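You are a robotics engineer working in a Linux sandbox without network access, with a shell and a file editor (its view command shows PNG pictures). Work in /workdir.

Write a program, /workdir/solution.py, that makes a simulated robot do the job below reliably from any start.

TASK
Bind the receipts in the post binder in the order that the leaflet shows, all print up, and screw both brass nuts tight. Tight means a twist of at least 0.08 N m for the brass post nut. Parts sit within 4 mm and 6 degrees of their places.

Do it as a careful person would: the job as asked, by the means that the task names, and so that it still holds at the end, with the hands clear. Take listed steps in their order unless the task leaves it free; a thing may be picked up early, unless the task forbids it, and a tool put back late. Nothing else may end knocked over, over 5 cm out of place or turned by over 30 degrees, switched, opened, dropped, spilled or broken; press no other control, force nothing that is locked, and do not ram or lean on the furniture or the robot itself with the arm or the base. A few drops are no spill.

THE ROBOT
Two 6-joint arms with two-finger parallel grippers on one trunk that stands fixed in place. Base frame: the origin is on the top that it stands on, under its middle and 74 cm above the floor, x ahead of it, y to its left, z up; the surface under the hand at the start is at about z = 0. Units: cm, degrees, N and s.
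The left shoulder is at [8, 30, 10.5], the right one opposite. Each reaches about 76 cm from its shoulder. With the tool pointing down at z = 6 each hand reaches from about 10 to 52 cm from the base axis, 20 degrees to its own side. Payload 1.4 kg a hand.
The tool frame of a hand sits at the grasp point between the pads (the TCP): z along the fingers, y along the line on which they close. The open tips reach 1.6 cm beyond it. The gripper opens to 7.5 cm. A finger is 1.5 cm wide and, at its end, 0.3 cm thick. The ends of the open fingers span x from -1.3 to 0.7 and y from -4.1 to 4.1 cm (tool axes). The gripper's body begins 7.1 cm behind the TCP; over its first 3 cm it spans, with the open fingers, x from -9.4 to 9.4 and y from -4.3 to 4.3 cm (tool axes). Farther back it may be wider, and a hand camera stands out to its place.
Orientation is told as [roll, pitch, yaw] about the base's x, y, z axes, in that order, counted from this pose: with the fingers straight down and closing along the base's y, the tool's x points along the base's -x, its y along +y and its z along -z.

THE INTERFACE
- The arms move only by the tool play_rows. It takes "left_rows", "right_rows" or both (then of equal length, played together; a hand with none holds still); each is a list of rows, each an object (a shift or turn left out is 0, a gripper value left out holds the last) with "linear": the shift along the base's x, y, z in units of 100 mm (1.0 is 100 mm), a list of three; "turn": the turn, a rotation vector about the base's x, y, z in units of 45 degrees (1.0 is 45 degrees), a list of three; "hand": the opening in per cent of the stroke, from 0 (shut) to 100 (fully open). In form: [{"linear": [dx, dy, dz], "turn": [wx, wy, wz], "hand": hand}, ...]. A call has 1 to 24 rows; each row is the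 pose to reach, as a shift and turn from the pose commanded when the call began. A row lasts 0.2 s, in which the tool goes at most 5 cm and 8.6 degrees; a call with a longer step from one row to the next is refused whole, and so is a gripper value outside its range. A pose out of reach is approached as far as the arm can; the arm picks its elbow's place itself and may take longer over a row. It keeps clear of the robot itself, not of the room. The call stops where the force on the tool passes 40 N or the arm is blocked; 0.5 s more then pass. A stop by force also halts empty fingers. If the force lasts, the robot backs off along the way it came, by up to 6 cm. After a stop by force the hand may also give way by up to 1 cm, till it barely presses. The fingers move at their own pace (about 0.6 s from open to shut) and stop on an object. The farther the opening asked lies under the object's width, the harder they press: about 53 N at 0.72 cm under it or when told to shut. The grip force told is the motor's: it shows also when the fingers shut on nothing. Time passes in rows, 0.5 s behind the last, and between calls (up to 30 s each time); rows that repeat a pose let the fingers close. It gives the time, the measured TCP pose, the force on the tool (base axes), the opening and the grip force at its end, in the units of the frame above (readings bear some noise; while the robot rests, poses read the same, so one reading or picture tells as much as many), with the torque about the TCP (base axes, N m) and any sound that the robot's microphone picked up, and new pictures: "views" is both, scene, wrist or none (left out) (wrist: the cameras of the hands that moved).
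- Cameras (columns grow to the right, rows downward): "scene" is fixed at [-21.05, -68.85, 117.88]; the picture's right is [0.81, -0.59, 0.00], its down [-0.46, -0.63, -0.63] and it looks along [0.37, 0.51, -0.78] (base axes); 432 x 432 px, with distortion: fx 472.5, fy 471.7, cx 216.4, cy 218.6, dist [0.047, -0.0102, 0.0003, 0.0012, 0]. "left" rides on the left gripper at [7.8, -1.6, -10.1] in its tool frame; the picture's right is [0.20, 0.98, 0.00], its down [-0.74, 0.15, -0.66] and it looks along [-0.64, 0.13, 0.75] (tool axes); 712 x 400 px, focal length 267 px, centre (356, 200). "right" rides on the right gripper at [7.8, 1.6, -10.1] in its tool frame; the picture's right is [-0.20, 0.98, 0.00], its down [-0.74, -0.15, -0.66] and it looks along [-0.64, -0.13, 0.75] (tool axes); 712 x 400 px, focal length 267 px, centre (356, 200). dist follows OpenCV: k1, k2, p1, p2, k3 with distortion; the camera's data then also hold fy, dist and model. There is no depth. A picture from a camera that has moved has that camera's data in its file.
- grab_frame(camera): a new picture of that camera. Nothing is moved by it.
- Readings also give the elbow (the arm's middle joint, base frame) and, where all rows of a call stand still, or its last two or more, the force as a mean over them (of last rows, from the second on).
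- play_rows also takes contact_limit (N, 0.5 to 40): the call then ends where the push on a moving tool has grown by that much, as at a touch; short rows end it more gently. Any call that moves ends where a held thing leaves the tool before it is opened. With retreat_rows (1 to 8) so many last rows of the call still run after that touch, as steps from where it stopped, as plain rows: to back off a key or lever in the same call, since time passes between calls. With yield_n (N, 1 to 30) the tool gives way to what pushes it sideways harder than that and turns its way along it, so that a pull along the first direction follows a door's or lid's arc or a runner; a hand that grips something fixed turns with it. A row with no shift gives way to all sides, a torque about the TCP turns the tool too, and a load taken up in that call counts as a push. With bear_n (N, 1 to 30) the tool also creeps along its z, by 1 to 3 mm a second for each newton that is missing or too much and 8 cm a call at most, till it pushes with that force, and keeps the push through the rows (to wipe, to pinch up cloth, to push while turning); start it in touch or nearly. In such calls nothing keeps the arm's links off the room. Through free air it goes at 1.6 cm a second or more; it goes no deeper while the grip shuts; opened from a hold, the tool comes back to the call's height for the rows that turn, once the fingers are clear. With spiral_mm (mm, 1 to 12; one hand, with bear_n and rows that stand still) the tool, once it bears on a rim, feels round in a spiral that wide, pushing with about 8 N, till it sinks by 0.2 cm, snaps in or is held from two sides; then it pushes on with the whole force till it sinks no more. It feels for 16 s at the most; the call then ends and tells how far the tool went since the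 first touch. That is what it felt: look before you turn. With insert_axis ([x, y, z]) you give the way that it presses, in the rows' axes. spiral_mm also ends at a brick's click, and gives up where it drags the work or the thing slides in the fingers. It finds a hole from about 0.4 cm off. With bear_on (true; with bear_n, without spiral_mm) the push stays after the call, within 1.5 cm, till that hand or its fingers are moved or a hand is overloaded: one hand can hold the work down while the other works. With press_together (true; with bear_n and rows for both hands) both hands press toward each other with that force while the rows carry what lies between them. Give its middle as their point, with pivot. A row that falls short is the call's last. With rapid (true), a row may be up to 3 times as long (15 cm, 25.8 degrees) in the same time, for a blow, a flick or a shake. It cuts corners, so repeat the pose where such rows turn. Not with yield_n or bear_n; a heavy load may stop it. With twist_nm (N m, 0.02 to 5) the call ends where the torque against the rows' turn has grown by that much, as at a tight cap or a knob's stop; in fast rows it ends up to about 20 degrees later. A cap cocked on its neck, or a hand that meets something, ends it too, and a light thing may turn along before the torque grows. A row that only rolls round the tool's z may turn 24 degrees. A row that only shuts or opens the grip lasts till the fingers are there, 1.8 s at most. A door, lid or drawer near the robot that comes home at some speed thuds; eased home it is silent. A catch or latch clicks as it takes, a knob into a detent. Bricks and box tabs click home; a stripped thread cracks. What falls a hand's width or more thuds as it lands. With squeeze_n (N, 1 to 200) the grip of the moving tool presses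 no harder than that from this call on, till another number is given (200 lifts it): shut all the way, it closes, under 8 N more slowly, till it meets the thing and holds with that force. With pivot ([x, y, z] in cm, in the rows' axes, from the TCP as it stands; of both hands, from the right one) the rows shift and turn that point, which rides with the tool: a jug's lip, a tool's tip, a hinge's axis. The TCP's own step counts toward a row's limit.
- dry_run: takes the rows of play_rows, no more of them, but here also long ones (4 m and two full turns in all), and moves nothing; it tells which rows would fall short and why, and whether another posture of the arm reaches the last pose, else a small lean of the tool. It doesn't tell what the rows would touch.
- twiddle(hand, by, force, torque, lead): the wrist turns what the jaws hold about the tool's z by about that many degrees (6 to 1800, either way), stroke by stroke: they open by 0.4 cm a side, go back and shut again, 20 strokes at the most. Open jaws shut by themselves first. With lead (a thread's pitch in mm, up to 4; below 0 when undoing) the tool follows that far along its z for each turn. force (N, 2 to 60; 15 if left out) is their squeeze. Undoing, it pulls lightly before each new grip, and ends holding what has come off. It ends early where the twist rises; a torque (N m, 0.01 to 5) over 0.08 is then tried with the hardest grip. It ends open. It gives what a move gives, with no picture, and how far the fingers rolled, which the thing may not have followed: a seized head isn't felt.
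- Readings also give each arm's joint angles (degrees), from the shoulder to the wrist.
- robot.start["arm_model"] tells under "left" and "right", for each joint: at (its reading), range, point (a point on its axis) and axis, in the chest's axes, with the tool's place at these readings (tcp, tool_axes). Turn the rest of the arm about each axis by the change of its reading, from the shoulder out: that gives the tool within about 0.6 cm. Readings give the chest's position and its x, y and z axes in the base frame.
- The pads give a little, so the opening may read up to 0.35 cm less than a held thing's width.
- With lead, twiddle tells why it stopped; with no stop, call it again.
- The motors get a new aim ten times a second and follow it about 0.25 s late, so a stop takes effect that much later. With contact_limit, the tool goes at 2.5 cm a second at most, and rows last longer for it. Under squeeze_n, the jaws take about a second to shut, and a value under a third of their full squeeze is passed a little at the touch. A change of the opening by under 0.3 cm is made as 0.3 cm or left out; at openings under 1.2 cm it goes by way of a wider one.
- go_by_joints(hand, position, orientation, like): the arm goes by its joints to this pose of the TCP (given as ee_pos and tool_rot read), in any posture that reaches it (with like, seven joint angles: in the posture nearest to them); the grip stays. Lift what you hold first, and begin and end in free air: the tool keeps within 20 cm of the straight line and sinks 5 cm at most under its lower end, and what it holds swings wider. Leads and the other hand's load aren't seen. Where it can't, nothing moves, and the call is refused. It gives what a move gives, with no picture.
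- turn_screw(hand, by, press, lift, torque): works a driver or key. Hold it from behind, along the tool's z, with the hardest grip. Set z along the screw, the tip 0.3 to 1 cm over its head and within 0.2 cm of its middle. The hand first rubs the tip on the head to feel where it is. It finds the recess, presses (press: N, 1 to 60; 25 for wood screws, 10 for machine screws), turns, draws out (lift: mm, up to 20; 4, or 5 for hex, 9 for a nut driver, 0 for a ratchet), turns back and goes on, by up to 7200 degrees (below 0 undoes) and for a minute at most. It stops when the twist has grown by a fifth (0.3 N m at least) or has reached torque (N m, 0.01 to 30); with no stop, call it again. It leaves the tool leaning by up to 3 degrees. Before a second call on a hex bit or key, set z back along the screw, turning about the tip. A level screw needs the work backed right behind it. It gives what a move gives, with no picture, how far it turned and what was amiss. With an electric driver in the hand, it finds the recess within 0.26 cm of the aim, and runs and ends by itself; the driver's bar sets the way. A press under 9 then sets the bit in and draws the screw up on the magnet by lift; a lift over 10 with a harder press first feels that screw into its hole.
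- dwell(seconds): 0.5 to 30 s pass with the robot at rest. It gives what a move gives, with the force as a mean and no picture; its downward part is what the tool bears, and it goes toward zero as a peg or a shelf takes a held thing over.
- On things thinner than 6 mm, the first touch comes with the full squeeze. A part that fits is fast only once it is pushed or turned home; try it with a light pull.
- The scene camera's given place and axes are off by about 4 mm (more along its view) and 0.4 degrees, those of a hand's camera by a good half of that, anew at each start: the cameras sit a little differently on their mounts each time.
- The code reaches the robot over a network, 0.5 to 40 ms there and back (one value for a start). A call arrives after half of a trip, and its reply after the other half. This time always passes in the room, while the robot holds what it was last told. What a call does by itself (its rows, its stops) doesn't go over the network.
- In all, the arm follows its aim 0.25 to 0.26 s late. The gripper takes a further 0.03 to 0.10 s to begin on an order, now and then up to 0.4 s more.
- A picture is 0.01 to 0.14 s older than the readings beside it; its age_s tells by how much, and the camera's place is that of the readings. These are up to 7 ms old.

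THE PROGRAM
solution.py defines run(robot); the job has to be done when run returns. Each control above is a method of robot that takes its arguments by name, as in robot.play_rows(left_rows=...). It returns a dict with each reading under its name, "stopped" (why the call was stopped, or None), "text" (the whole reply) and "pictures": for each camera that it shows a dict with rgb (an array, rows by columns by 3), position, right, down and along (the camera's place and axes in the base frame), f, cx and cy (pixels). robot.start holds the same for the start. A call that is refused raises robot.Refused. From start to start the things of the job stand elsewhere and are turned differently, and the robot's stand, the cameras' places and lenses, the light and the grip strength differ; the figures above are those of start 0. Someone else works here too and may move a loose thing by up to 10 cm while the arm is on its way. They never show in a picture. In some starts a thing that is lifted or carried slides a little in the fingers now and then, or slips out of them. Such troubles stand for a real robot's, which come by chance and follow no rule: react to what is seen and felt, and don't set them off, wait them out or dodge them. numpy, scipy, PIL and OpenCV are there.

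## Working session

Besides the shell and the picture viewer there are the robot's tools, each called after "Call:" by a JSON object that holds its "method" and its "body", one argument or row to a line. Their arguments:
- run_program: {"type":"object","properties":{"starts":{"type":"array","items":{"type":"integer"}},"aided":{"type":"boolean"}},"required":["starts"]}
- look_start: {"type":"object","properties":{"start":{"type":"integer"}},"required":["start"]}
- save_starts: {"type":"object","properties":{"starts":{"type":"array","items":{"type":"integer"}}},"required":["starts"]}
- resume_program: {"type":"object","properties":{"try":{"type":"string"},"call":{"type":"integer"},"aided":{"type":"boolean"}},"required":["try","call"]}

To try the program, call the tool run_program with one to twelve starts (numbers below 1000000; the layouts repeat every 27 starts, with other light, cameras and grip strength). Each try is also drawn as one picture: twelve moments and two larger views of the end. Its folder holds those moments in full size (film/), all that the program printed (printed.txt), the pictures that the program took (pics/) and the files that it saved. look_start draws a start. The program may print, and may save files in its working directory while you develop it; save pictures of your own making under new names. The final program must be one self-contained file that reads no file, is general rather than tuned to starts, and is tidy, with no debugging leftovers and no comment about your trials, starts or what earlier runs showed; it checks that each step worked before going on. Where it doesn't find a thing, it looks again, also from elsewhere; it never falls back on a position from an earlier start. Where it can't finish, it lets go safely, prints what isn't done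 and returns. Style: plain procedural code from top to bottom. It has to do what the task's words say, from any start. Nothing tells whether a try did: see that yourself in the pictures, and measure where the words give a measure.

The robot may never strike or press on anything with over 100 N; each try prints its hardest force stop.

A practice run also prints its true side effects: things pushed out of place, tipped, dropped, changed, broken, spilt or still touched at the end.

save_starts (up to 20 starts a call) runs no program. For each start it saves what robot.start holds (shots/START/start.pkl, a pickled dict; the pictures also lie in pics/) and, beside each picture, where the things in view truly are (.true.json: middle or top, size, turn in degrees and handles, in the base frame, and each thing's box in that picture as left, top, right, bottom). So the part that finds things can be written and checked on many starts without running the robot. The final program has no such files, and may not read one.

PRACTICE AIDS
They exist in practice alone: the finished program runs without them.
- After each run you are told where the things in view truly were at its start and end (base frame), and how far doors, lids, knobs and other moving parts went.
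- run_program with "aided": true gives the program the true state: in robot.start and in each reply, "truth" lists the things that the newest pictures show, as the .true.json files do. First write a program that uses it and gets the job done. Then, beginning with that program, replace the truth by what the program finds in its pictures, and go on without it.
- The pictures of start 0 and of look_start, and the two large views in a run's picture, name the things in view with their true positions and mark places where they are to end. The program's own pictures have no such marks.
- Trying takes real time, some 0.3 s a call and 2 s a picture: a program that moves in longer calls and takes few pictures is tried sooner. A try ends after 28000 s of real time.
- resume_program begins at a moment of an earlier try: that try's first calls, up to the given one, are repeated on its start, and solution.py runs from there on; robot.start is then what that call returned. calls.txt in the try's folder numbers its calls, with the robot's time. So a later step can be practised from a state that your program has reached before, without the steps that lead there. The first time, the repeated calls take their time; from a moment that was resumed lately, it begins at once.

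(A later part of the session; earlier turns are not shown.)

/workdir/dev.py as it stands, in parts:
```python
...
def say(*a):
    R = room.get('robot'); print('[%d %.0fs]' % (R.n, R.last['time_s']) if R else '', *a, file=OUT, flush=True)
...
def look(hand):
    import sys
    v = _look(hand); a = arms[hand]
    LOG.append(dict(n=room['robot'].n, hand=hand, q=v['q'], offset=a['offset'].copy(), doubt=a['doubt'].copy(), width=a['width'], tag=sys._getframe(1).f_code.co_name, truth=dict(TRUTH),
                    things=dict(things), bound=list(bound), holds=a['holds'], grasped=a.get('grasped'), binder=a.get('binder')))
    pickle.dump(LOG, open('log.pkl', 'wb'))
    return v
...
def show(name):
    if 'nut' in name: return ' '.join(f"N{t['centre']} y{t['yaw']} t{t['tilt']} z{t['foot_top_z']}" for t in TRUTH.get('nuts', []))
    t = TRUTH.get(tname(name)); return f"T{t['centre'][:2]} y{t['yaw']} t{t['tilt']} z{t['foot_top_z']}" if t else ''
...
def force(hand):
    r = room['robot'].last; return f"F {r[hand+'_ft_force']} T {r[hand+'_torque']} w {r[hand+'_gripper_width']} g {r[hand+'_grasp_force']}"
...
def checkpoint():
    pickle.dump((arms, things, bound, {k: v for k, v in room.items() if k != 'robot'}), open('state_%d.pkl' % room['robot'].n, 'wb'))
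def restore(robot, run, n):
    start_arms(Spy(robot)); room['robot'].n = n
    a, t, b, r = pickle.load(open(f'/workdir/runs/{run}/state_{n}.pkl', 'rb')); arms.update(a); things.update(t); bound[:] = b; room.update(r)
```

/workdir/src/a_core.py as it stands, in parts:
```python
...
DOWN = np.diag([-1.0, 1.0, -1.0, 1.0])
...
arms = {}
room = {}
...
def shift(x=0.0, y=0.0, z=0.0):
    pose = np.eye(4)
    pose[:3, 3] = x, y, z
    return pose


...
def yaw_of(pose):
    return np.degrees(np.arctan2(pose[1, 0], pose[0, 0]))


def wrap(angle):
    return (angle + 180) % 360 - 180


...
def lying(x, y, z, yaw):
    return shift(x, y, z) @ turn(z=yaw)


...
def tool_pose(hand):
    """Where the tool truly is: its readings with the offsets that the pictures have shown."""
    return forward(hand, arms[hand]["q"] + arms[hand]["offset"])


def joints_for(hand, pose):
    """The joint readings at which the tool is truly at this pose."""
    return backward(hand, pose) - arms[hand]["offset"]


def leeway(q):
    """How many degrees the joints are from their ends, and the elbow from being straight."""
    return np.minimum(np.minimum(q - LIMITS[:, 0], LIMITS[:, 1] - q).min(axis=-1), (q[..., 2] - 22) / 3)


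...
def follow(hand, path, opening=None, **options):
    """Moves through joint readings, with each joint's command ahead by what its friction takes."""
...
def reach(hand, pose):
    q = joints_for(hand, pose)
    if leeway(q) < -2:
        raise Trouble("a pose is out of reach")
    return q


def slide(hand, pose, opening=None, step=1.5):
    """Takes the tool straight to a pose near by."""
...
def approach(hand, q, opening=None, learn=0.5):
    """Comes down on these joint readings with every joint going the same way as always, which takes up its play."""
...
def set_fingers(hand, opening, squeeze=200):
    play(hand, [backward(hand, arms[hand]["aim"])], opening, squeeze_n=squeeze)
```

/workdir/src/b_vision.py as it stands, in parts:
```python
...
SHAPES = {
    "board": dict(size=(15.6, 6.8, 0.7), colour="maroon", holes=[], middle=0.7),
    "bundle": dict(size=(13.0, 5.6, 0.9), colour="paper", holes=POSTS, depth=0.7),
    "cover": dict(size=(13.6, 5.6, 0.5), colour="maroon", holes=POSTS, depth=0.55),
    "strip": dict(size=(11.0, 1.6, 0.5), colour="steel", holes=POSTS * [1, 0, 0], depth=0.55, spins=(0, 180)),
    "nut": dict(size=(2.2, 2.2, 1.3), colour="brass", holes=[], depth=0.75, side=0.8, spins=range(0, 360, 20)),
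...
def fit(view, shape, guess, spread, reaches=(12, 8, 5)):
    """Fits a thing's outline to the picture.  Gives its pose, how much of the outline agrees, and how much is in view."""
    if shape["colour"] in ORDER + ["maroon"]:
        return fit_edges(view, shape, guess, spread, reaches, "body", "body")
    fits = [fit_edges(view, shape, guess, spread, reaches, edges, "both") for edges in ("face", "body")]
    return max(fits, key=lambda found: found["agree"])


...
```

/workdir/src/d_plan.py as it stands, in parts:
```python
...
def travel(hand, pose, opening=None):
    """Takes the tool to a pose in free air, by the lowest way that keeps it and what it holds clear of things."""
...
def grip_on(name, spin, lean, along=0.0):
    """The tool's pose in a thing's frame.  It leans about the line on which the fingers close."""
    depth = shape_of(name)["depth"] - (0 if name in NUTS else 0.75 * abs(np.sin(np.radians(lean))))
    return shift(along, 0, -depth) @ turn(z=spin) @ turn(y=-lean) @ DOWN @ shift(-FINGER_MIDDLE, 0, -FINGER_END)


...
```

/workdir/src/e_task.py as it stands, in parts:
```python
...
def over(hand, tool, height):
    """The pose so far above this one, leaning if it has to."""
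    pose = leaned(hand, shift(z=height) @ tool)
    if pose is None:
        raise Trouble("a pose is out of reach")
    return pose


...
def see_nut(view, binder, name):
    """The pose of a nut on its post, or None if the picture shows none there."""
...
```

```bash
cd /workdir; cat src/e_task.py
```

```text
# ---------------------------------------------------------------- picking up and laying down

def over(hand, tool, height):
    """The pose so far above this one, leaning if it has to."""
    pose = leaned(hand, shift(z=height) @ tool)
    if pose is None:
        raise Trouble("a pose is out of reach")
    return pose


def ahead_of(hand, pose):
    """The pose a little higher from which the approach to this one begins."""
    return forward(hand, reach(hand, pose) - RUN_UP * [0, 1, 0.5, 0, 0, 0] + arms[hand]["offset"])


def locate(hand, name):
    """Looks at a thing from well above, and notes its pose."""
    seen = find_again(look_at(hand, things[name][:3, 3]), name, 14)
    if seen is None:
        lose(name, things[name])
        raise Trouble("it is not where it was")
    things[name] = seen


def close_in(hand, name, grip):
    """Goes over a thing and looks until its pose is known from near by.  Gives the tool's pose on it."""
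    moved = np.inf
    for _ in range(5):
        cost, pose = easiest(hand, name, things[name], grip, least=1)
        if cost == np.inf:
            raise Trouble("another grip is needed")
        if moved < 1.3:
            return pose @ grip
        above = over(hand, pose @ grip, 4.5)
        travel(hand, ahead_of(hand, above), opening_for(name))
        approach(hand, reach(hand, above), learn=0.7)
        seen = find_again(look(hand), name, 8)
        note("close", name, seen, things[name])
        if seen is None:
            locate(hand, name)
            travel(hand, ahead_of(hand, above), opening_for(name))
        else:
            things[name] = seen
        moved = np.linalg.norm((things[name] - pose)[:3, 3])
    raise Trouble("its place is not clear")


def has_hold(hand, name):
    """Whether the fingers are as far apart as they are on this thing."""
    width = shape_of(name)["size"][1]
    return width - 0.5 < arms[hand]["width"] < width * 1.15 + 0.1


def pick(hand, name, grip):
    """Takes a thing with this grip and lifts it a little."""
    arm = arms[hand]
    room["trying"] = (name, hand, grip)
    tool = close_in(hand, name, grip)
    pose = tool @ inverse(grip)
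    on_table = shape_of(name)["depth"] > pose[2, 3] - 0.3
    for _ in range(3):
        approach(hand, reach(hand, tool), learn=0 if on_table else 0.4)
        if abs((tool_pose(hand) - tool)[2, 3]) < (0.5 if on_table else 0.17):
            break
    set_fingers(hand, 0)
    note("gripped", name, tool, hand)
    if not has_hold(hand, name):
        raise Trouble("the fingers missed it")
    arm["holds"], arm["grasped"] = name, inverse(tool_pose(hand)) @ pose
    room["moved"].add(name)
    lose(name, pose)
    slide(hand, over(hand, tool, 4.5))
    see_held(hand)


def see_held(hand):
    """Measures how the held thing sits in the fingers, where it may have slid.  False if the picture does not tell."""
    arm = arms[hand]
    name = arm["holds"]
    if not has_hold(hand, name):
        raise Trouble("it slipped out of the fingers")
    view, expected, fits = look(hand), tool_pose(hand) @ arm["grasped"], []
    spread = [0.3, 0.3, 0.3, 2, 2, 0.1] if name in NUTS else [1, 0.3, 0.5, 2, 4, 3]
    for slid in (0, -0.3, 0.3) if name in NUTS else (0, -0.9, 0.9, -1.8, 1.8):
        fits.append(fit(view, shape_of(name), expected @ shift(x=slid), spread))
        if fits[-1]["agree"] > 0.9:
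            break
    found = max(fits, key=lambda one: one["agree"])
    note("held", name, found, expected)
    if found["agree"] > 0.6:
        arm["grasped"] = inverse(tool_pose(hand)) @ found["pose"]
    return found["agree"] > 0.6


def fingertip_depth(hand):
    """How far the fingertips reach below the bottom of what they hold, if they do."""
    arm = arms[hand]
    tips = carry(inverse(arm["grasped"]), [(-0.95, 0, FINGER_END), (0.55, 0, FINGER_END)])
    return max(-tips[:, 2].min() - shape_of(arm["holds"])["size"][2], 0)


def lay_down(hand, spot):
    """Lays what the hand holds on the table at this pose."""
    arm = arms[hand]
    name, tool = arm["holds"], shift(z=fingertip_depth(hand)) @ spot @ inverse(arm["grasped"])
    above = over(hand, tool, 4.5)
    travel(hand, above)
    if not has_hold(hand, name):
        raise Trouble("it slipped out of the fingers")
    approach(hand, reach(hand, tool), learn=0)
    set_fingers(hand, opening_for(name))
    arm["holds"], things[name] = None, spot
    slide(hand, above)


def relay(name, binder_grips, plan):
    """Moves a thing to a spot from which it is easier to take.  If the spot is narrow, its neighbours are looked at first."""
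    _, hand, grip, spot = plan
    points = carry(spot, footprint(name))
    neighbours = [other for other in things if other not in (name, "board") and gap_to(points, things[other], other) < 4]
    if neighbours:
        view = look_at(hand, spot[:3, 3])
        for other in neighbours:
            seen = find_again(view, other, 3)
            things[other] = things[other] if seen is None else seen
        _, hand, grip, spot = min(plan_relay(name, binder_grips), (1e3, hand, grip, spot), key=lambda choice: choice[0])
    note("relay", name, hand, grip, spot)
    make_way_for(hand)
    pick(hand, name, grip)
    lay_down(hand, spot)


def draw_in(name):
    """Draws a thing that lies too far off for any grip nearer, with the shut fingers behind it."""
    hand = nearest_hand(things[name][:3, 3])
    locate(hand, name)
    pose, (length, width, _) = things[name], shape_of(name)["size"]
    away = np.sign(pose[:2, 1] @ (pose[:2, 3] - shoulder_of(hand)))
    way, hooks = shift(*pose[:3, 1] * away * -10), []
    for along, lean in itertools.product(np.linspace(-0.38, 0.38, 5) * length, range(0, 44, 2)):
        behind = carry(pose, [along, away * (width / 2 + 2.4), 0])
        hook = facing(hand, *bearing_of(hand, behind), 0.75 * np.sin(np.radians(lean)), lean) @ shift(-FINGER_MIDDLE, 0, -FINGER_END)
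        if leeway(joints_for(hand, shift(z=2) @ hook)) > 1 and is_clear(carry(hook, BODY * [1, 0.6, 1]), floor=-3):
            hooks.append((lean + 2 * abs(along), hook))
    if not hooks:
        raise Trouble("it is out of reach")
    hook = min(hooks, key=lambda choice: choice[0])[1]
    note("draw in", name, hook, way)
    travel(hand, over(hand, hook, 4), opening=0)
    lose(name, way @ pose)
    slide(hand, shift(z=-0.2) @ hook, step=0.8)
    slide(hand, way @ shift(z=-0.2) @ hook, step=0.7)
    slide(hand, shift(*pose[:3, 1] * away * 2) @ way @ shift(z=4) @ hook)


# ---------------------------------------------------------------- the binder

HOVER = 0.6  # the gap between a thing and the studs before it is dipped onto them
STUD = [(0.85, 0.25), (0.1, 0.25), (0.0, 0.17)]  # a stud's radius at depths below its tip
CAPTURE = 0.055  # about how far off a hole may be and still go down its post
DRIFT = 0.07  # how far a dip takes the tool towards the shoulder


def see_top(view, guess, names):
    """The binder's pose, from the topmost sheet, if the picture shows it with these things on the posts; else None."""
    sheets = [name for name in names if kind_of(name) not in METAL_KINDS]
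    top = sheets[-1] if sheets else "board"
    shape, height = dict(shape_of(top), holes=[]), sum(shape_of(name)["size"][2] for name in sheets)
    expected = levelled(guess, BOARD_TOP + height)
    for rough in [expected] + candidates(view, shape, expected[2, 3], expected[:3, 3], 13, 2):
        if abs(wrap(yaw_of(rough) - yaw_of(guess))) > 90:
            rough = turned_round(shape, rough)
        found = fit(view, shape, rough, [1, 1, 0.7, 2, 2, 5])
        note("top", top, found, expected)
        if found["agree"] < 0.7 or found["seen"] < 0.4 or not shows_colour(view, shape, found["pose"], 1):
            continue
        if ("bundle" not in top or name_for(view, "bundle", found) in (top, None)) and learn_offsets(view, found, BOARD_TOP + height):
            return levelled(found["pose"], found["pose"][2, 3] - height)
    return None


def see_binder(view, guess, names):
    """The binder's exact pose, if the picture shows it with these things on the posts; else None."""
    binder = see_top(view, guess, names)
    bare = [number for number, name in enumerate(NUTS) if name not in names]
    if binder is not None and bare:
        binder = find_studs(view, binder, bare)
    if binder is not None and "strip" in names:
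        expected = binder @ shift(0, 1.7, sum(shape_of(name)["size"][2] for name in STACK))
        found = fit(view, dict(SHAPES["strip"], holes=[]), expected, [0.1, 0.1, 0.1, 1, 1, 1], (3,))
        note("top", "strip", found, expected)
        if found["agree"] < 0.4 or names[-1] in NUTS and see_nut(view, binder, names[-1]) is None:
            return None
    return binder


def see_nut(view, binder, name):
    """The pose of a nut on its post, or None if the picture shows none there."""
    post = binder @ shift(*POSTS[NUTS.index(name)])
    heights = np.linspace(stack_height() + 1.3, seat_of(name)[2, 3] + 0.4, 4)
    fits = [fit(view, SHAPES["nut"], post @ shift(z=z), [0.15, 0.15, 0.3, 1, 1, 0.1], (4,)) for z in heights]
    found = max(fits, key=lambda one: one["agree"])
    note("top", name, found, post)
    return found["pose"] if found["agree"] > 0.6 else None


def find_stud(view, binder, post):
    """By how many pixels a stud's outline lies off its expected place, and how plainly it shows there."""
    rings = [circle(post + [0, 0, POST_TOP - BOARD_TOP - below], radius, 24)[0] for below, radius in STUD]
    at = pixels(view, carry(binder, np.vstack(rings)))
    across = circle(np.zeros(3), 1, 360)[1][:, :2]
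    border = at[(across @ at.T).argmax(axis=1)]
    lengths = np.cumsum(np.linalg.norm(border - np.roll(border, 1, axis=0), axis=1))
    even = np.linspace(lengths[0], lengths[-1], 36, endpoint=False)
    border, across = (np.stack([np.interp(even, lengths, column) for column in values.T], axis=1) for values in (border, across))
    steps = np.arange(-6, 6.1, 0.25)
    shifts = np.array([(u, v) for u in steps for v in steps])
    inside, outside, beyond = (sample(view["rgb"], shifts[:, None] + border + k * across) for k in (-1.0, 1.0, 2.4))
    contrast = np.tanh(np.linalg.norm(inside - outside, axis=2) / 70) - 0.6 * np.tanh(np.linalg.norm(outside - beyond, axis=2) / 70)
    score = contrast.mean(axis=1) * sample(view["clear"], border[None]).min()
    return shifts[score.argmax()], score.max()


def find_studs(view, binder, studs):
    """The binder's pose made exact by those of these studs that show, or None if none does."""
    shifts, scores = map(np.array, zip(*(find_stud(view, binder, post) for post in POSTS[studs])))
    plain = scores > 0.3
    middles = POSTS[studs][plain] + [0, 0, POST_TOP - BOARD_TOP - 0.4]
    if not plain.any():
        note("studs", "", np.ravel(shifts), scores)
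        return None
    seen = (pixels(view, carry(binder, middles)) + shifts[plain]).ravel()
    step = solve(lambda trial: 2 * (pixels(view, carry(binder @ nudge(trial), middles)).ravel() - seen), np.zeros(6),
                 [0.2, 0.2, 0.1, 0.01, 0.01, 1.0 if len(middles) == 2 else 0.2], scale=5)[0]
    note("studs", "", np.ravel(shifts), scores, step[[0, 1, 2, 5]])
    return binder @ nudge(step)


def keep_station(hand, binder):
    """Notes the binder's pose together with the arm's corrections, which hold best round there."""
    arm = arms[hand]
    arm["binder"] = things["board"] = binder
    arm["station"] = {key: arm[key] for key in ("offset", "doubt", "seen_at", "bias")}


def measure_binder(hand, tool, opening, names):
    """Measures the binder with the empty hand at this pose in the binder's frame.  False unless it bears just these things."""
    arm = arms[hand]
    binder = arm.get("binder")
    arm.update(arm.get("station", {}))
    for _ in range(4):
        if binder is None:
            view = look_at(hand, things["board"][:3, 3], BOARD_TOP + stack_height())
            arm["doubt"] = arm["doubt"] + np.eye(6) * 0.3 ** 2
            binder = see_top(view, things["board"], names)
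        if binder is None:
            return False
        pose = over(hand, binder @ tool, 0)
        travel(hand, ahead_of(hand, pose), opening)
        approach(hand, reach(hand, pose))
        seen = see_binder(look(hand), binder, names)
        if seen is not None:
            keep_station(hand, seen)
            if np.linalg.norm((seen - binder)[:3, 3]) < 1.0:
                return True
        binder = seen
    return False


def thread(hand, seat):
    """Gets the held thing's holes over the studs, trying about until it sinks."""
    arm = arms[hand]
    name = arm["holds"]
    arm.update(arm["station"])
    touching = arm["binder"] @ seat @ shift(z=rise_to_tips(name))
    holes = np.zeros((1, 3)) if name in NUTS else shape_of(name)["holes"]
    travel(hand, over(hand, touching @ inverse(arm["grasped"]), HOVER + 1.7))
    # The belief tells for each of the errors how likely it is that the thing has to be aimed that far off.
    steps = np.arange(-0.45, 0.46, 0.03)
    errors = np.array([(x, y) for x in steps for y in steps])
    expected = arm.setdefault("aim off", DRIFT * turn(z=bearing_of(hand, touching[:3, 3])[0])[:2, 0])

    def nearness(offset, spread):
        return np.exp(-((errors - offset) ** 2).sum(axis=1) / (2 * spread ** 2))

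    belief = nearness(expected, 0.06) + 0.03 * nearness(expected, 0.18)
    for _ in range(14):
        if not see_held(hand):
            raise Trouble("it is not to be seen in the fingers")
        chances = np.array([belief @ nearness(error, CAPTURE) for error in errors])
        q = reach(hand, shift(*errors[chances.argmax()]) @ touching @ inverse(arm["grasped"]))
        for _ in range(4):
            approach(hand, q - shoulder_turn(hand, q, HOVER), learn=0.4)
            gap = (tool_pose(hand) @ arm["grasped"] - touching)[2, 3]
            landing = forward(hand, arm["q"] + arm["offset"] + shoulder_turn(hand, arm["q"], gap)) @ arm["grasped"]
            offset = (carry(landing, holes) - carry(touching, holes))[:, :2].mean(axis=0)
            if gap > 0.2 and belief @ nearness(offset, CAPTURE) > 0.55 * chances.max():
                break
        dip(hand, gap + 1.0)
        sunk = (touching - tool_pose(hand) @ arm["grasped"])[2, 3]
        first = sunk
        if sunk > 0.5 and name not in NUTS:
            dip(hand, 1.2)
            sunk = (touching - tool_pose(hand) @ arm["grasped"])[2, 3]
        note("dip", name, offset, expected, gap, first, sunk, hand)
        if sunk > (0.3 if name in NUTS else min(1.45, rise_to_tips(name) - 0.45)):
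            arm["aim off"] = 0.65 * expected + 0.35 * offset
            return
        belief = belief * (1 - 0.75 * nearness(offset, CAPTURE)) * (1 if sunk > 0.5 else 1 - 0.8 * nearness(offset, 0.12))
        dip(hand, -sunk - HOVER - 0.8)
    raise Trouble("the holes do not find the studs")


def lower(hand, seat):
    """Carries the held thing down the posts, lets go and rises again."""
    arm = arms[hand]
    name, depth = arm["holds"], fingertip_depth(hand)
    tool = arm["binder"] @ seat @ shift(z=depth + 0.2 if depth > 0 else -0.1) @ inverse(arm["grasped"])
    behind = -carry(inverse(tool) @ arm["binder"], POSTS + [0, 0, POST_TOP - BOARD_TOP])[:, 2].min()
    if name not in NUTS:
        slide(hand, shift(z=max(behind - 6.5, 0)) @ tool, step=0.8)
    note("lowered", name, tool)
    set_fingers(hand, opening_for(name))
    arm["holds"] = None
    lose(name, arm["binder"])
    slide(hand, over(hand, tool, rise_to_tips(name) + HOVER + 0.8))


def viewpoint_for(name, grip, seat):
    return seat @ shift(z=rise_to_tips(name) + HOVER + 0.8) @ grip


def bind(name):
    """Takes a thing one step towards its place on the posts."""
    grips = grips_for_binder(name)
    if not grips:
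        raise Trouble("the binder is out of reach")
    if name not in things and np.linalg.norm(likely_place(name) - things["board"][:2, 3]) < 6 and name in room["moved"]:
        _, hand, grip, seat = grips[0]
        make_way_for(hand)
        if measure_binder(hand, viewpoint_for(name, grip, seat), opening_for(name), bound + [name]):
            bound.append(name)
            return
    survey([name])
    if name not in things:
        raise Trouble("it is not to be found")
    cost, hand, grip, seat = plan_binding(name, grips)
    plan = plan_relay(name, grips) if cost > grips[0][0] + RELAY + 9 else (np.inf,)
    if plan[0] < cost:
        relay(name, grips, plan)
    elif cost == np.inf:
        draw_in(name)
    else:
        note("plan", name, hand, grip, seat)
        make_way_for(hand)
        room["trying"] = (name, hand, grip)
        if not measure_binder(hand, viewpoint_for(name, grip, seat), opening_for(name), bound):
            raise Trouble("the binder is not to be seen")
        pick(hand, name, grip)
        thread(hand, seat)
        lower(hand, seat)
        binder = see_binder(look(hand), arms[hand]["binder"], bound + [name])
        if binder is not None:
            keep_station(hand, binder)
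            bound.append(name)
    room.pop("trying", None)


def recover():
    """After trouble: lays down what a hand still holds, and lifts the hands clear."""
    room["failed"].append(room.pop("trying", (None,) * 3))
    for hand, arm in arms.items():
        name = arm["holds"]
        if name is not None and not has_hold(hand, name):
            lose(name, tool_pose(hand))
            arm["holds"] = name = None
        if name is None and arm["width"] > 0.5:
            set_fingers(hand, min(arm["width"] + 1.7, 7.5))
        at_posts = not is_clear(carry(tool_pose(hand), BODY) - [0, 0, 1], floor=-3)
        slide(hand, over(hand, tool_pose(hand), max((12 if at_posts else 7) - tool_pose(hand)[2, 3], 0)))
        if name is not None:
            spots, narrowness = free_spots(name, np.array([25, 15 * SIDE[hand]]))
            spots = alike(name, spots)
            costs = strain(hand, name, spots, inverse(arm["grasped"]), least=4) + narrowness[:, None]
            if costs.size and costs.min() < np.inf:
                lay_down(hand, spots.reshape(-1, 4, 4)[costs.argmin()])


def prepare(robot):
    start_arms(robot)
    room.update({"moved": set(), "rests": {}, "no nut": [], "lost at": {}, "hints": [], "failed": []})
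    for hand in SIDE:
        take_stock(make_view(hand, robot.start["pictures"][hand]))
    for hand in SIDE:
        slide(hand, leaned(hand, shift(z=3) @ tool_pose(hand)))
        travel(hand, forward(hand, raised(hand, arms[hand]["q"], CRUISE + 1, 19) + arms[hand]["offset"]))
```

```bash
cd /workdir; cat dev.py r1.py mk nt sum.py why.py t11.py dv.py pics.py; cat t10.py t18.py | head -80
```

```text
# ---- DEV
import pickle, time, traceback, json
FIRST = {}
np.set_printoptions(precision=2, suppress=True, linewidth=200)
TRUTH = {}
LOG = []
class Spy:
    def __init__(s, r):
        s.r = r; s.start = r.start; s.n = 0; s.note(r.start); s.last = r.start
    def note(s, reply):
        for t in reply.get('truth') or []:
            if 'nut' not in t['name']: TRUTH[t['name']] = t
        for t in reply.get('truth') or []:
            key = (t['name'], len([k for k in FIRST if k[0] == t['name'] and np.linalg.norm(np.subtract(FIRST[k]['centre'], t['centre'])) > 1]) if 'nut' in t['name'] else 0)
            if key not in FIRST and not room.get('moved'): FIRST[key] = t; json.dump(list(FIRST.values()), open('layout.json', 'w'))
        if reply.get('truth'):
            TRUTH['nuts'] = [t for t in reply['truth'] if 'nut' in t['name']]
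    def __getattr__(s, name):
        def call(**k):
            reply = getattr(s.r, name)(**k); s.n += 1; s.note(reply)
            if name not in ('grab_frame', 'dry_run'): s.last = reply
            extra = [l for l in reply['text'].split('\n') if not l.startswith(('left', 'right', 'chest', 'time_s', 'stops so far'))]
            if name not in ('grab_frame', 'dry_run') and (extra or reply['stopped']): say('   !!', name, reply['stopped'], extra)
            return reply
        return call
OUT = open('notes.txt', 'w')
def say(*a):
    R = room.get('robot'); print('[%d %.0fs]' % (R.n, R.last['time_s']) if R else '', *a, file=OUT, flush=True)
_look = look
def look(hand):
    import sys
    v = _look(hand); a = arms[hand]
    LOG.append(dict(n=room['robot'].n, hand=hand, q=v['q'], offset=a['offset'].copy(), doubt=a['doubt'].copy(), width=a['width'], tag=sys._getframe(1).f_code.co_name, truth=dict(TRUTH),
                    things=dict(things), bound=list(bound), holds=a['holds'], grasped=a.get('grasped'), binder=a.get('binder')))
    pickle.dump(LOG, open('log.pkl', 'wb'))
    return v
def tname(name):
    return {'board': 'binder back board', 'cover': 'binder front cover', 'strip': 'steel clamp strip'}.get(name, name.replace(' card', ' tab card').replace(' bundle', ' banded receipt bundle'))
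def show(name):
    if 'nut' in name: return ' '.join(f"N{t['centre']} y{t['yaw']} t{t['tilt']} z{t['foot_top_z']}" for t in TRUTH.get('nuts', []))
    t = TRUTH.get(tname(name)); return f"T{t['centre'][:2]} y{t['yaw']} t{t['tilt']} z{t['foot_top_z']}" if t else ''
def pp(p): return f"{p[:3,3]} {turn_of(p @ DOWN if p[2,2] < 0 else p)}"
def force(hand):
    r = room['robot'].last; return f"F {r[hand+'_ft_force']} T {r[hand+'_torque']} w {r[hand+'_gripper_width']} g {r[hand+'_grasp_force']}"
def note(tag, name, *a):
    if tag in ('top', 'held'):
        e = inverse(a[1]) @ a[0]['pose']; say(tag, name, 'ag %.2f seen %.2f' % (a[0]['agree'], a[0]['seen']), 'd', pp(e), show(name), show('board') if tag == 'top' and name != 'board' else '')
    elif tag in ('plan', 'relay'):
        g = a[1]; say('==', tag, name, a[0], 'flip' if g[0, 0] > 0 else 'straight', 'lean %.0f' % np.degrees(np.arcsin(g[0, 2] * -np.sign(g[0, 0]))), 'along %.0f' % g[0, 3], pp(a[2]), 'from', pp(things[name]))
    elif tag == 'dip':
        say(tag, a[0], 'exp', a[1], 'gap %.2f first %.2f sunk %.2f' % a[2:5], force(a[5]) if name in NUTS + ['strip'] else '')
    elif tag == 'close':
        say(tag, name, None if a[0] is None else pp(inverse(a[1]) @ a[0]), show(name))
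    elif tag == 'gripped':
        say(tag, (tool_pose(a[1]) - a[0])[:3, 3], force(a[1]))
    elif tag == 'lowered':
        h = [h for h in arms if arms[h]['holds']][0]; say(tag, (tool_pose(h) - a[0])[:3, 3], force(h))
    else: say(tag, name, *[pp(x) if getattr(x, 'shape', 0) == (4, 4) else np.round(x, 2) if not isinstance(x, str) else x for x in a])
def checkpoint():
    pickle.dump((arms, things, bound, {k: v for k, v in room.items() if k != 'robot'}), open('state_%d.pkl' % room['robot'].n, 'wb'))
def restore(robot, run, n):
    start_arms(Spy(robot)); room['robot'].n = n
    a, t, b, r = pickle.load(open(f'/workdir/runs/{run}/state_{n}.pkl', 'rb')); arms.update(a); things.update(t); bound[:] = b; room.update(r)
def run(robot):
    t0 = time.time(); prepare(Spy(robot)); survey(['board']); say('board', len(LOG)); survey(missing(), 16); say('surveyed', len(LOG), missing(), '%.0f s' % (time.time() - t0), 'cpu %.0f' % time.process_time())
    troubles = 0
    for name in STACK + NUTS[:1]:
        for _ in range(7):
            checkpoint()
            try: bind(name)
            except Trouble as e:
                say('TROUBLE', name, e); troubles += 1
                try: recover()
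                except Trouble as e: say('TROUBLE in recover', e)
            if name in bound or troubles > 7: break
        if name not in bound: break
    checkpoint(); say('end %.0f s' % (time.time() - t0), 'cpu %.0f' % time.process_time(), len(bound))
#!/bin/bash
cd /workdir; cat src/[a-e]_*.py dev.py "$@" > solution.py; python3 -m py_compile solution.py
#!/bin/bash
# nt RUN lo hi [maxlines]: notes between calls
grep -v "None \['stops so far" /workdir/runs/$1*/notes.txt | awk -v lo=$2 -v hi=$3 '{n=substr($1,2)+0; if(n>=lo&&n<=hi) print}' | sed 's/ [0-9]*s\]/]/; s/  */ /g' | cut -c1-${5:-170} | head -${4:-40}
import sys,glob,re
for d in sorted(glob.glob(f'/workdir/runs/{sys.argv[1]}*')):
    L=open(d+'/notes.txt').read().split('\n');out=[];dips=0
    for l in L:
        if ' dip ' in l: dips+=1
        if '== plan' in l or ' end ' in l:
            if dips: out.append(f'd{dips}')
            dips=0
        n=re.match(r'\[(\d+)',l);n=n and n.group(1);t=l.split('] ',1)[-1]
        if 'TROUBLE' in l: out.append(f'\n  {n} {t[8:]};')
        elif '!!' in l and "None ['stops so far" not in l: out.append(f'\n  {n} {t.strip()[:130]};')
        elif '== ' in l: w=t.split();out.append(w[1][0]+':'+w[2][:2]+(w[3][0] if w[3] in('card','bundle') else ''))
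        elif t.startswith(('surveyed','end','board','draw')): out.append(t[:90] if not t.startswith('draw') else 'DRAW')
    print(d.split('/')[-1],' '.join(out)[:1100])
from dv import *
from lay import nm
# why.py RUN kind n n n : candidates and fit quality
run,kind=sys.argv[1:3];ns=[int(x) for x in sys.argv[3:]];ims=[]
for v in views_of(run,lambda e:e['n'] in ns):
    sh=S.SHAPES[kind];mid=v['pose'][:3,3]+22*v['pose'][:3,2];im=v['raw'][...,::-1].copy()
    for g in S.candidates(v,sh,S.lying_heights(kind)[0],mid,26,5):
        g=g[0] if isinstance(g,tuple) else g
        f=S.fit(v,sh,g,{"nut": [1, 1, 0.2, 1, 1, 0.1], "strip": [1, 1, 0.7, 1, 3, 5]}.get(kind,[1,1,1,4,4,5]));o=S.turned_round(sh,f['pose'])
        col=(S.shows_colour(v,sh,g),S.shows_colour(v,sh,f['pose'])) if sh['colour'] in S.HUES else ''
        print(v['log']['n'],g[:3,3],round(S.yaw_of(g)),'->',f['pose'][:3,3],S.turn_of(f['pose']),'ag %.2f seen %.2f marks %.2f %.2f'%(f['agree'],f['seen'],S.marks(v,kind,f['pose']),S.marks(v,kind,o)),col,S.spot(v,v['hue'],f['pose'],(0,-2,0),.3))
        draw(im,v,sh,f['pose'])
    ims.append(im)
mont(ims,2,1,'v/a.png')
from lay import *
def restore(run,n):
    S.start_arms(types.SimpleNamespace(start=pickle.load(open('/workdir/shots/0/start.pkl','rb'))))
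    a,t,b,r=pickle.load(open(glob.glob(f'/workdir/runs/{run}/state_{n}.pkl')[0],'rb'));S.arms.update(a);S.things.clear();S.things.update(t);S.bound[:]=b;S.room.update(r)
if __name__=='__main__':
  ims=[]
  for run,n,name in(('017_start5',127,'green bundle'),('017_start24',73,'green card')):
    restore(run,n);ims.append(plot(run,[('strip',p) for p in S.room['rests']]))
    G=S.grips_for_binder(name);print([(round(c),h) for c,h,g,_ in G],[(round(c),h) for c,h,g in S.grips_for_moving(name)][:12],len(list(S.free_spots(name,S.things[name][:2,3]))))
    print({h:S.arms[h]['offset'] for h in S.arms})
  mont(ims,2,1.5,'v/a.png')
import importlib.util,pickle,sys,glob,json,numpy as np,cv2,types,time,os
np.set_printoptions(precision=2,suppress=True,linewidth=200)
S=types.ModuleType('S')
exec(compile(''.join(open(f).read() for f in sorted(glob.glob('/workdir/src/[a-y]_*.py'))),'sol','exec'),S.__dict__)
S.note=lambda *a:None
from mont import mont
def dots(im,view,P,col=(255,255,0),sc=1,o=(0,0)):
    for u in S.pixels(view,P):
        if abs(u).max()<2000: cv2.circle(im,tuple(np.int32(((u-o+.5)*sc-.5)*8)),5,col,-1,cv2.LINE_AA,3)
def draw(im,view,shape,pose,col=(255,255,0),sc=1,o=(0,0)):
    p,_=S.outline(shape,S.carry(S.inverse(pose),view['pose'][:3,3]),'both')
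    if len(shape['holes']): p=np.vstack([p,S.hole_rims(shape)[0]])
    dots(im,view,S.carry(pose,p),col,sc,o)
def bgr(view): return np.uint8(np.clip(view['rgb'][...,::-1],0,255)).copy()
def crop(v,x0,y0,x1,y1,sc): return cv2.resize(v['raw'][y0:y1,x0:x1,::-1],None,fx=sc,fy=sc,interpolation=cv2.INTER_CUBIC)
def views_of(run,want=lambda e:True):
    d=glob.glob(f'/workdir/runs/{run}*')[0]
    L=pickle.load(open(d+'/log.pkl','rb'))
    fs=sorted((f for f in glob.glob(d+'/pics/*.png') if not os.path.basename(f).startswith('000')),key=lambda f:int(os.path.basename(f).split('_')[0]))
    S.start_arms(types.SimpleNamespace(start=pickle.load(open('/workdir/shots/0/start.pkl','rb'))))
    for e,f in zip(L,fs[len(fs)-len(L):] if len(fs)>=len(L) else fs):
        if not want(e): continue
        a=S.arms[e['hand']];a.update({k:e[k] for k in('q','offset','doubt','width','holds','grasped')})
        S.things.clear();S.things.update(e['things']);S.bound[:]=e['bound']
        pic=json.load(open(f[:-4]+'.json'));pic['rgb']=cv2.imread(f)[...,::-1]
        v=S.make_view(e['hand'],pic);v['log']=e;v['raw']=pic['rgb'];v['file']=f
        yield v
import sys,glob,os
from mont import mont
run=glob.glob(f'/workdir/runs/{sys.argv[1]}*')[0]
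f=[x for x in sorted(glob.glob(run+'/pics/*.png'),key=lambda x:int(os.path.basename(x).split('_')[0])) if not os.path.basename(x).startswith('000')]
a,b=(int(sys.argv[2]),int(sys.argv[3])) if len(sys.argv)>3 else (0,10**6)
f=[x for x in f if a<=int(os.path.basename(x).split('_')[0])<=b][-12:]
mont(f,3 if len(f)>4 else 2,float(sys.argv[4]) if len(sys.argv)>4 else .7,'/workdir/v/a.png',[os.path.basename(x)[:-4] for x in f])
from dv import *
ims=[]
for v in views_of(sys.argv[1],lambda e:e['tag']=='survey' and int(sys.argv[2])<=e['n']<=int(sys.argv[3])):
    e=v['log'];p=S.forward(v['hand'],v['q']);im=v['raw'][...,::-1].copy()
    cv2.putText(im,f"{e['n']} {v['hand']} {p[:3,3].round()}",(5,30),0,1,(0,255,255),2);ims.append(im)
mont(ims[:20],4,.45,'v/a.png')
from lay import *
# survey detection on logged pictures
for run in sys.argv[1:]:
    S.room.update({'moved':set(),'rests':{},'no nut':[],'failed':[],'hints':[],'lost at':{}});S.room.pop('middle',None);found={}
    for k,v in enumerate(views_of(run,lambda e:e['tag'] in('survey','look_at') and not e['bound'])):
        S.things.clear();S.things.update(found);S.room['hints']=[];S.take_stock(v);new=[n for n in S.things if n not in found];found=dict(S.things)
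        print(v['log']['n'],[(n,S.things[n][:2,3].round().tolist()) for n in new],'hints',[(h[0],h[1][:2,3].round().tolist()) for h in S.room['hints']])
        if k>5: break
```

```bash
cd /workdir; ls runs/018_start38 | head -40; tail -30 runs/018_start38/calls.txt | cut -c1-220; tail -20 runs/018_start38/notes.txt | cut -c1-250; cat e7.py | head -70
```

```text
calls.txt
film
film.png
layout.json
log.pkl
notes.txt
pics
printed.txt
solution.py
state_101.pkl
state_180.pkl
state_219.pkl
state_240.pkl
state_248.pkl
state_261.pkl
state_320.pkl
state_344.pkl
state_366.pkl
state_44.pkl
state_490.pkl
state_517.pkl
state_579.pkl
state_586.pkl
state_597.pkl
state_609.pkl
state_647.pkl
state_66.pkl
state_674.pkl
state_692.pkl
state_713.pkl
state_725.pkl
state_747.pkl
state_87.pkl
718 1332.6 s grab_frame
719 1334.4 s play_rows
720 1337.0 s play_rows
721 1337.0 s grab_frame
722 1338.8 s play_rows
723 1338.8 s grab_frame
724 1340.0 s play_rows
725 1340.9 s play_rows
726 1345.8 s play_rows
727 1348.3 s play_rows
728 1348.3 s grab_frame
729 1352.6 s play_rows
730 1355.2 s play_rows
731 1355.2 s grab_frame
732 1357.1 s play_rows
733 1359.7 s play_rows
734 1359.7 s grab_frame
735 1362.3 s play_rows
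736 1363.7 s play_rows
737 1365.0 s play_rows
738 1365.1 s grab_frame
739 1369.2 s play_rows
740 1369.2 s grab_frame
741 1372.0 s play_rows
742 1374.6 s play_rows
743 1377.1 s play_rows
744 1378.9 s play_rows
745 1380.2 s play_rows
746 1381.4 s play_rows
747 1381.4 s grab_frame
[723 1339s] top cover ag 0.65 seen 0.88 d [ 0.81  0.24 -1.69] [-0.75 -0.07  1.2 ] T[32.5, 38.0] y-91.0 t0 z[6.1, 6.6] T[32.5, 37.5] y-90.0 t0 z[0.0, 8.3]
[723 1339s] top cover ag 0.63 seen 0.89 d [ 0.82  0.25 -1.7 ] [-0.92  0.09  1.27] T[32.5, 38.0] y-91.0 t0 z[6.1, 6.6] T[32.5, 37.5] y-90.0 t0 z[0.0, 8.3]
[723 1339s] top cover ag 0.52 seen 0.63 d [ 6.02  0.3  -1.55] [-0.96 -0.63  0.84] T[32.5, 38.0] y-91.0 t0 z[6.1, 6.6] T[32.5, 37.5] y-90.0 t0 z[0.0, 8.3]
[723 1339s] TROUBLE first nut the binder is not to be seen
[725 1341s] == plan first nut left straight lean -10 along 0 [-4.    1.7   8.45] [-0.  0.  0.] from [42.41 -0.3   1.3 ] [0. 0. 0.]
[728 1348s] top cover ag 0.80 seen 0.72 d [ 0.42 -0.37 -0.  ] [-0.23 -0.05 -0.38] T[32.5, 38.0] y-91.0 t0 z[6.1, 6.6] T[32.5, 37.5] y-90.0 t0 z[0.0, 8.3]
[728 1348s] studs  [-0.75 -2.5  -0.5  -3.75] [0.52 0.48] [-0.11 -0.07 -0.18 -0.07]
[728 1348s] top strip ag 0.96 seen 1.00 d [0.04 0.03 0.16] [-0.07 -0.47  0.72] T[34.2, 38.0] y-90.0 t0 z[6.6, 7.1] T[32.5, 37.5] y-90.0 t0 z[0.0, 8.3]
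[731 1355s] close first nut [-0.06 -1.52  0.  ] [ 0.  0. -0.] N[29.1, -6.8, 0.7] y-178.0 t0 z[0.0, 1.3] N[43.4, -1.4, 0.7] y-142.0 t0 z[0.0, 1.3]
[734 1360s] close first nut [0.02 0.05 0.  ] [ 0.  0. -0.] N[29.1, -6.8, 0.7] y-178.0 t0 z[0.0, 1.3] N[43.4, -1.4, 0.7] y-142.0 t0 z[0.0, 1.3]
[736 1364s] gripped [ 0.06 -0.17  0.14] F [0.9, 0.0, 4.4] T [0.01, 0.22, -0.09] w 1.93 g 54.8
[738 1365s] held first nut ag 0.86 seen 0.48 d [-0.11 -0.02 -0.13] [-0.27 -0.17  0.  ] N[29.1, -6.8, 0.7] y-178.0 t0 z[0.0, 1.3] N[43.2, -1.2, 4.2] y-135.0 t1 z[3.5, 4.9] 
[740 1369s] held first nut ag 0.86 seen 0.48 d [ 0.   -0.01 -0.01] [-0.28 -0.25  0.  ] N[29.1, -6.8, 0.7] y-178.0 t0 z[0.0, 1.3] N[34.6, 42.1, 11.4] y-69.0 t1 z[10.7, 12.1] 
[744 1379s] dip [ 0.1  -0.04] exp [ 0.06 -0.03] gap 0.55 first 0.46 sunk 0.46 F [-6.4, -1.9, 3.4] T [-0.09, -0.04, -0.02] w 1.93 g 55.0
[744 1379s] lowered [ 0.04 -0.03  0.08] F [-6.4, -1.9, 3.4] T [-0.09, -0.04, -0.02] w 1.93 g 55.0
[747 1381s] top cover ag 0.80 seen 0.74 d [0.1  0.09 0.11] [ 0.22 -0.13  0.07] T[32.5, 38.0] y-91.0 t0 z[6.1, 6.6] T[32.5, 37.5] y-90.0 t0 z[0.0, 8.3]
[747 1381s] studs  [0. 0.] [0.58] [0. 0. 0. 0.]
[747 1381s] top strip ag 0.85 seen 1.00 d [-0.06 -0.05  0.03] [ 0.05 -0.09  0.8 ] T[34.2, 38.0] y-90.0 t0 z[6.6, 7.1] T[32.5, 37.5] y-90.0 t0 z[0.0, 8.3]
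[747 1381s] top first nut ag 0.87 seen 1.00 d [ 0.09 -0.02  8.1 ] [-0.14  0.01 -0.  ] N[29.1, -6.8, 0.7] y-178.0 t0 z[0.0, 1.3] N[34.3, 42.1, 8.5] y-69.0 t0 z[7.8, 9.1] T[32.5, 37.5] y-90.0 t0 z[0.0, 8.3]
[747 1381s] end 2013 s cpu 68 13
def run(robot):
    begin(robot); h = 'right'; a = arms[h]; rng = np.random.default_rng(0); out = []
    for (x, y, yaw, lean) in [(32.5, -6, 90, 0), (32.5, -20, -90, 0)]:
        goal = lying(x, y, 13, yaw) @ turn(y=-lean) @ DOWN; go(h, goal, 5.6); t = joints_for(h, goal); print(t)
        for size, parts in [(2, (.4, .7, .9, 1)), (1, (.5, 1)), (1, (1,)), (.6, (1,)), (1.5, np.linspace(.1, 1, 10))]:
            E = []; base = a['q'].copy(); W = np.array([0, 0, 0, 1, 1, 1.])
            for k in range(10):
                want = base + W * rng.uniform(-.3, .3, 6); back = want - W * (size + LAG); end = want + W * LAG
                play(h, [back, back] + [back + (end - back) * p for p in parts] + [end, end, want]); E.append(a['q'] - want)
            E = np.array(E); print('wrist', size, len(parts), E.mean(0), E.std(0))
        e2 = np.eye(6)[1]
        for prof in [(.2, .4, .6, .8, 1, 1), np.linspace(.3, 1, 14), (1, 1), (.4, .55, .7, .85, 1, 1)]:
            E = []
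            for k in range(6):
                d = np.ones(6); size = np.array([1, 1.5, 1.5, 2, 2, 2.]); back = t - d * (size + LAG); end = t + d * LAG
                play(h, [back, back, back] + [back + (end - back) * p for p in (.3, .55, .75, .9, 1)] + [end, end, t]); q = a['q'].copy()
                play(h, [q]); q1 = a['q'].copy()
                play(h, [q + e2 * 3.2 * p for p in prof]); dq = a['q'] - q1
                E.append(np.r_[dq, 10 * (forward(h, a['q']) - forward(h, q1 + e2 * dq))[:2, 3], 10 * (forward(h, q1) - forward(h, q))[:2, 3]])
            E = np.array(E); print('stroke', len(prof), E.mean(0), E.std(0))
```

```bash
cd /workdir; cat > s1.py <<'EOF'
def on_nut(centre, yaw):
    return lying(*centre, yaw) @ grip_on("first nut", 0, 0)

def stroke_yaws(hand, centre):
    yaws = np.arange(360, -360, -6)
    q = joints_for(hand, np.array([on_nut(centre, yaw) for yaw in yaws]))
    runs = [list(run) for fine, run in itertools.groupby(range(len(yaws)), lambda k: leeway(q[k]) > 4) if fine]
    return yaws[max(runs, key=len)]

def nut_seen(hand, centre):
    f = fit(look(hand), SHAPES['nut'], shift(*centre), [.4, .4, .3, 1, 1, .1], (8, 5))
    return f

def run(robot):
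    restore(robot, '018_start38', 747); name = 'first nut'; hand = 'left'; arm = arms[hand]
    centre = see_nut(look(hand), arm['binder'], name)[:3, 3]
    yaws = stroke_yaws(hand, centre); say(yaws[0], yaws[-1], centre)
    travel(hand, over(hand, on_nut(centre, yaws[0]), 2.5), 5.0)
    for k in range(17):
        approach(hand, reach(hand, on_nut(centre + [0, 0, 2.0 * (k == 0)], yaws[0])), learn=.4)
        f = nut_seen(hand, centre); say('start', k, 'ag %.2f seen %.2f' % (f['agree'], f['seen']), f['pose'][:3, 3], f['pose'][:3, 3] - centre, show(name)[-45:], show('board'))
        if f['agree'] > .6: centre = f['pose'][:3, 3]
        if k == 0: approach(hand, reach(hand, on_nut(centre, yaws[0])), learn=.4)
        set_fingers(hand, 0, 12); say('   shut', force(hand), (tool_pose(hand) - on_nut(centre, yaws[0]))[:3, 3])
        path = [reach(hand, on_nut(centre - [0, 0, .08 * (yaws[0] - y) / 360], y)) for y in yaws[1:]]
        ok = follow(hand, path, twist_nm=.12, squeeze_n=12)
        say('   turned', ok, (arm['q'] - path[-1]), force(hand), 'yaw %.0f' % yaw_of(tool_pose(hand) @ DOWN), room['robot'].last['text'][-200:].replace('\n', '|') if not ok else '')
        set_fingers(hand, 5.0)
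        f = nut_seen(hand, centre); say('   end', 'ag %.2f seen %.2f' % (f['agree'], f['seen']), f['pose'][:3, 3] - centre, show(name)[-45:], show('board'))
        now = wrap(yaw_of(tool_pose(hand) @ DOWN) - yaws); at = np.abs(now).argmin()
        follow(hand, [reach(hand, on_nut(centre + [0, 0, .3], y)) for y in yaws[:at][::-1]])
        checkpoint()
    slide(hand, shift(z=4) @ tool_pose(hand))
EOF
./mk s1.py
```

```text
(no output)
```

Call:
{"method": "resume_program", "body": {
  "try": "018_start38",
  "call": 747,
  "aided": true
}}

```text
start 38: the program ran to its end; ended at 1763 s after 144 calls; force stops 0; side effects: none; picture: runs/019_start38/film.png
truly, at the start (base frame, cm): green tab card middle [15.4, 65.0, 1.4], turned 12.0 degrees; green banded receipt bundle middle [44.4, 18.1, 0.5], turned -138.0 degrees; orange tab card middle [47.8, 64.4, 1.4], turned -9.0 degrees; orange banded receipt bundle middle [28.1, 14.7, 0.5], turned 0.0 degrees; blue tab card middle [19.1, 48.2, 1.4], turned 12.0 degrees; blue banded receipt bundle middle [59.7, -4.3, 0.5], turned 79.0 degrees; red tab card middle [46.4, 55.9, 1.4], turned -9.0 degrees; red banded receipt bundle middle [20.3, 26.8, 0.5], turned -11.0 degrees; yellow tab card middle [17.2, 56.6, 1.4], turned 12.0 degrees; yellow banded receipt bundle middle [29.5, 6.3, 0.5], turned -4.0 degrees; binder front cover middle [48.5, 73.0, 1.6], turned -9.0 degrees; steel clamp strip middle [48.2, 37.4, 1.6], turned -114.0 degrees; brass post nut middle [43.4, -1.4, 0.7], turned -142.0 degrees; blue gear middle [33.5, -23.0, 0.9], turned -90.0 degrees; binder back board middle [32.5, 37.4, 4.1], turned -90.0 degrees; bar rest middle [48.2, 37.4, 0.7], turned -114.0 degrees
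truly, at the end (base frame, cm): green tab card middle [32.5, 37.6, 0.8], turned -91.0 degrees; green banded receipt bundle middle [32.5, 38.1, 1.3], turned -91.0 degrees; orange tab card middle [32.6, 37.5, 1.9], turned -91.0 degrees; orange banded receipt bundle middle [32.5, 38.2, 2.4], turned -91.0 degrees; blue tab card middle [32.5, 37.5, 3.0], turned -91.0 degrees; blue banded receipt bundle middle [32.6, 38.1, 3.5], turned -91.0 degrees; red tab card middle [32.5, 37.4, 4.0], turned -91.0 degrees; red banded receipt bundle middle [32.5, 38.1, 4.6], turned -91.0 degrees; yellow tab card middle [32.5, 37.5, 5.1], turned -91.0 degrees; yellow banded receipt bundle middle [32.5, 38.2, 5.7], turned -91.0 degrees; binder front cover middle [32.5, 38.2, 6.4], turned -91.0 degrees; steel clamp strip middle [34.2, 38.1, 6.9], turned -91.0 degrees; brass post nut middle [29.1, -6.8, 0.7], turned -178.0 degrees; brass post nut middle [34.3, 42.2, 8.0], turned -69.0 degrees; binder back board middle [32.5, 37.6, 4.1], turned -91.0 degrees; black gear middle [25.5, -23.0, 1.0], turned -90.0 degrees
```

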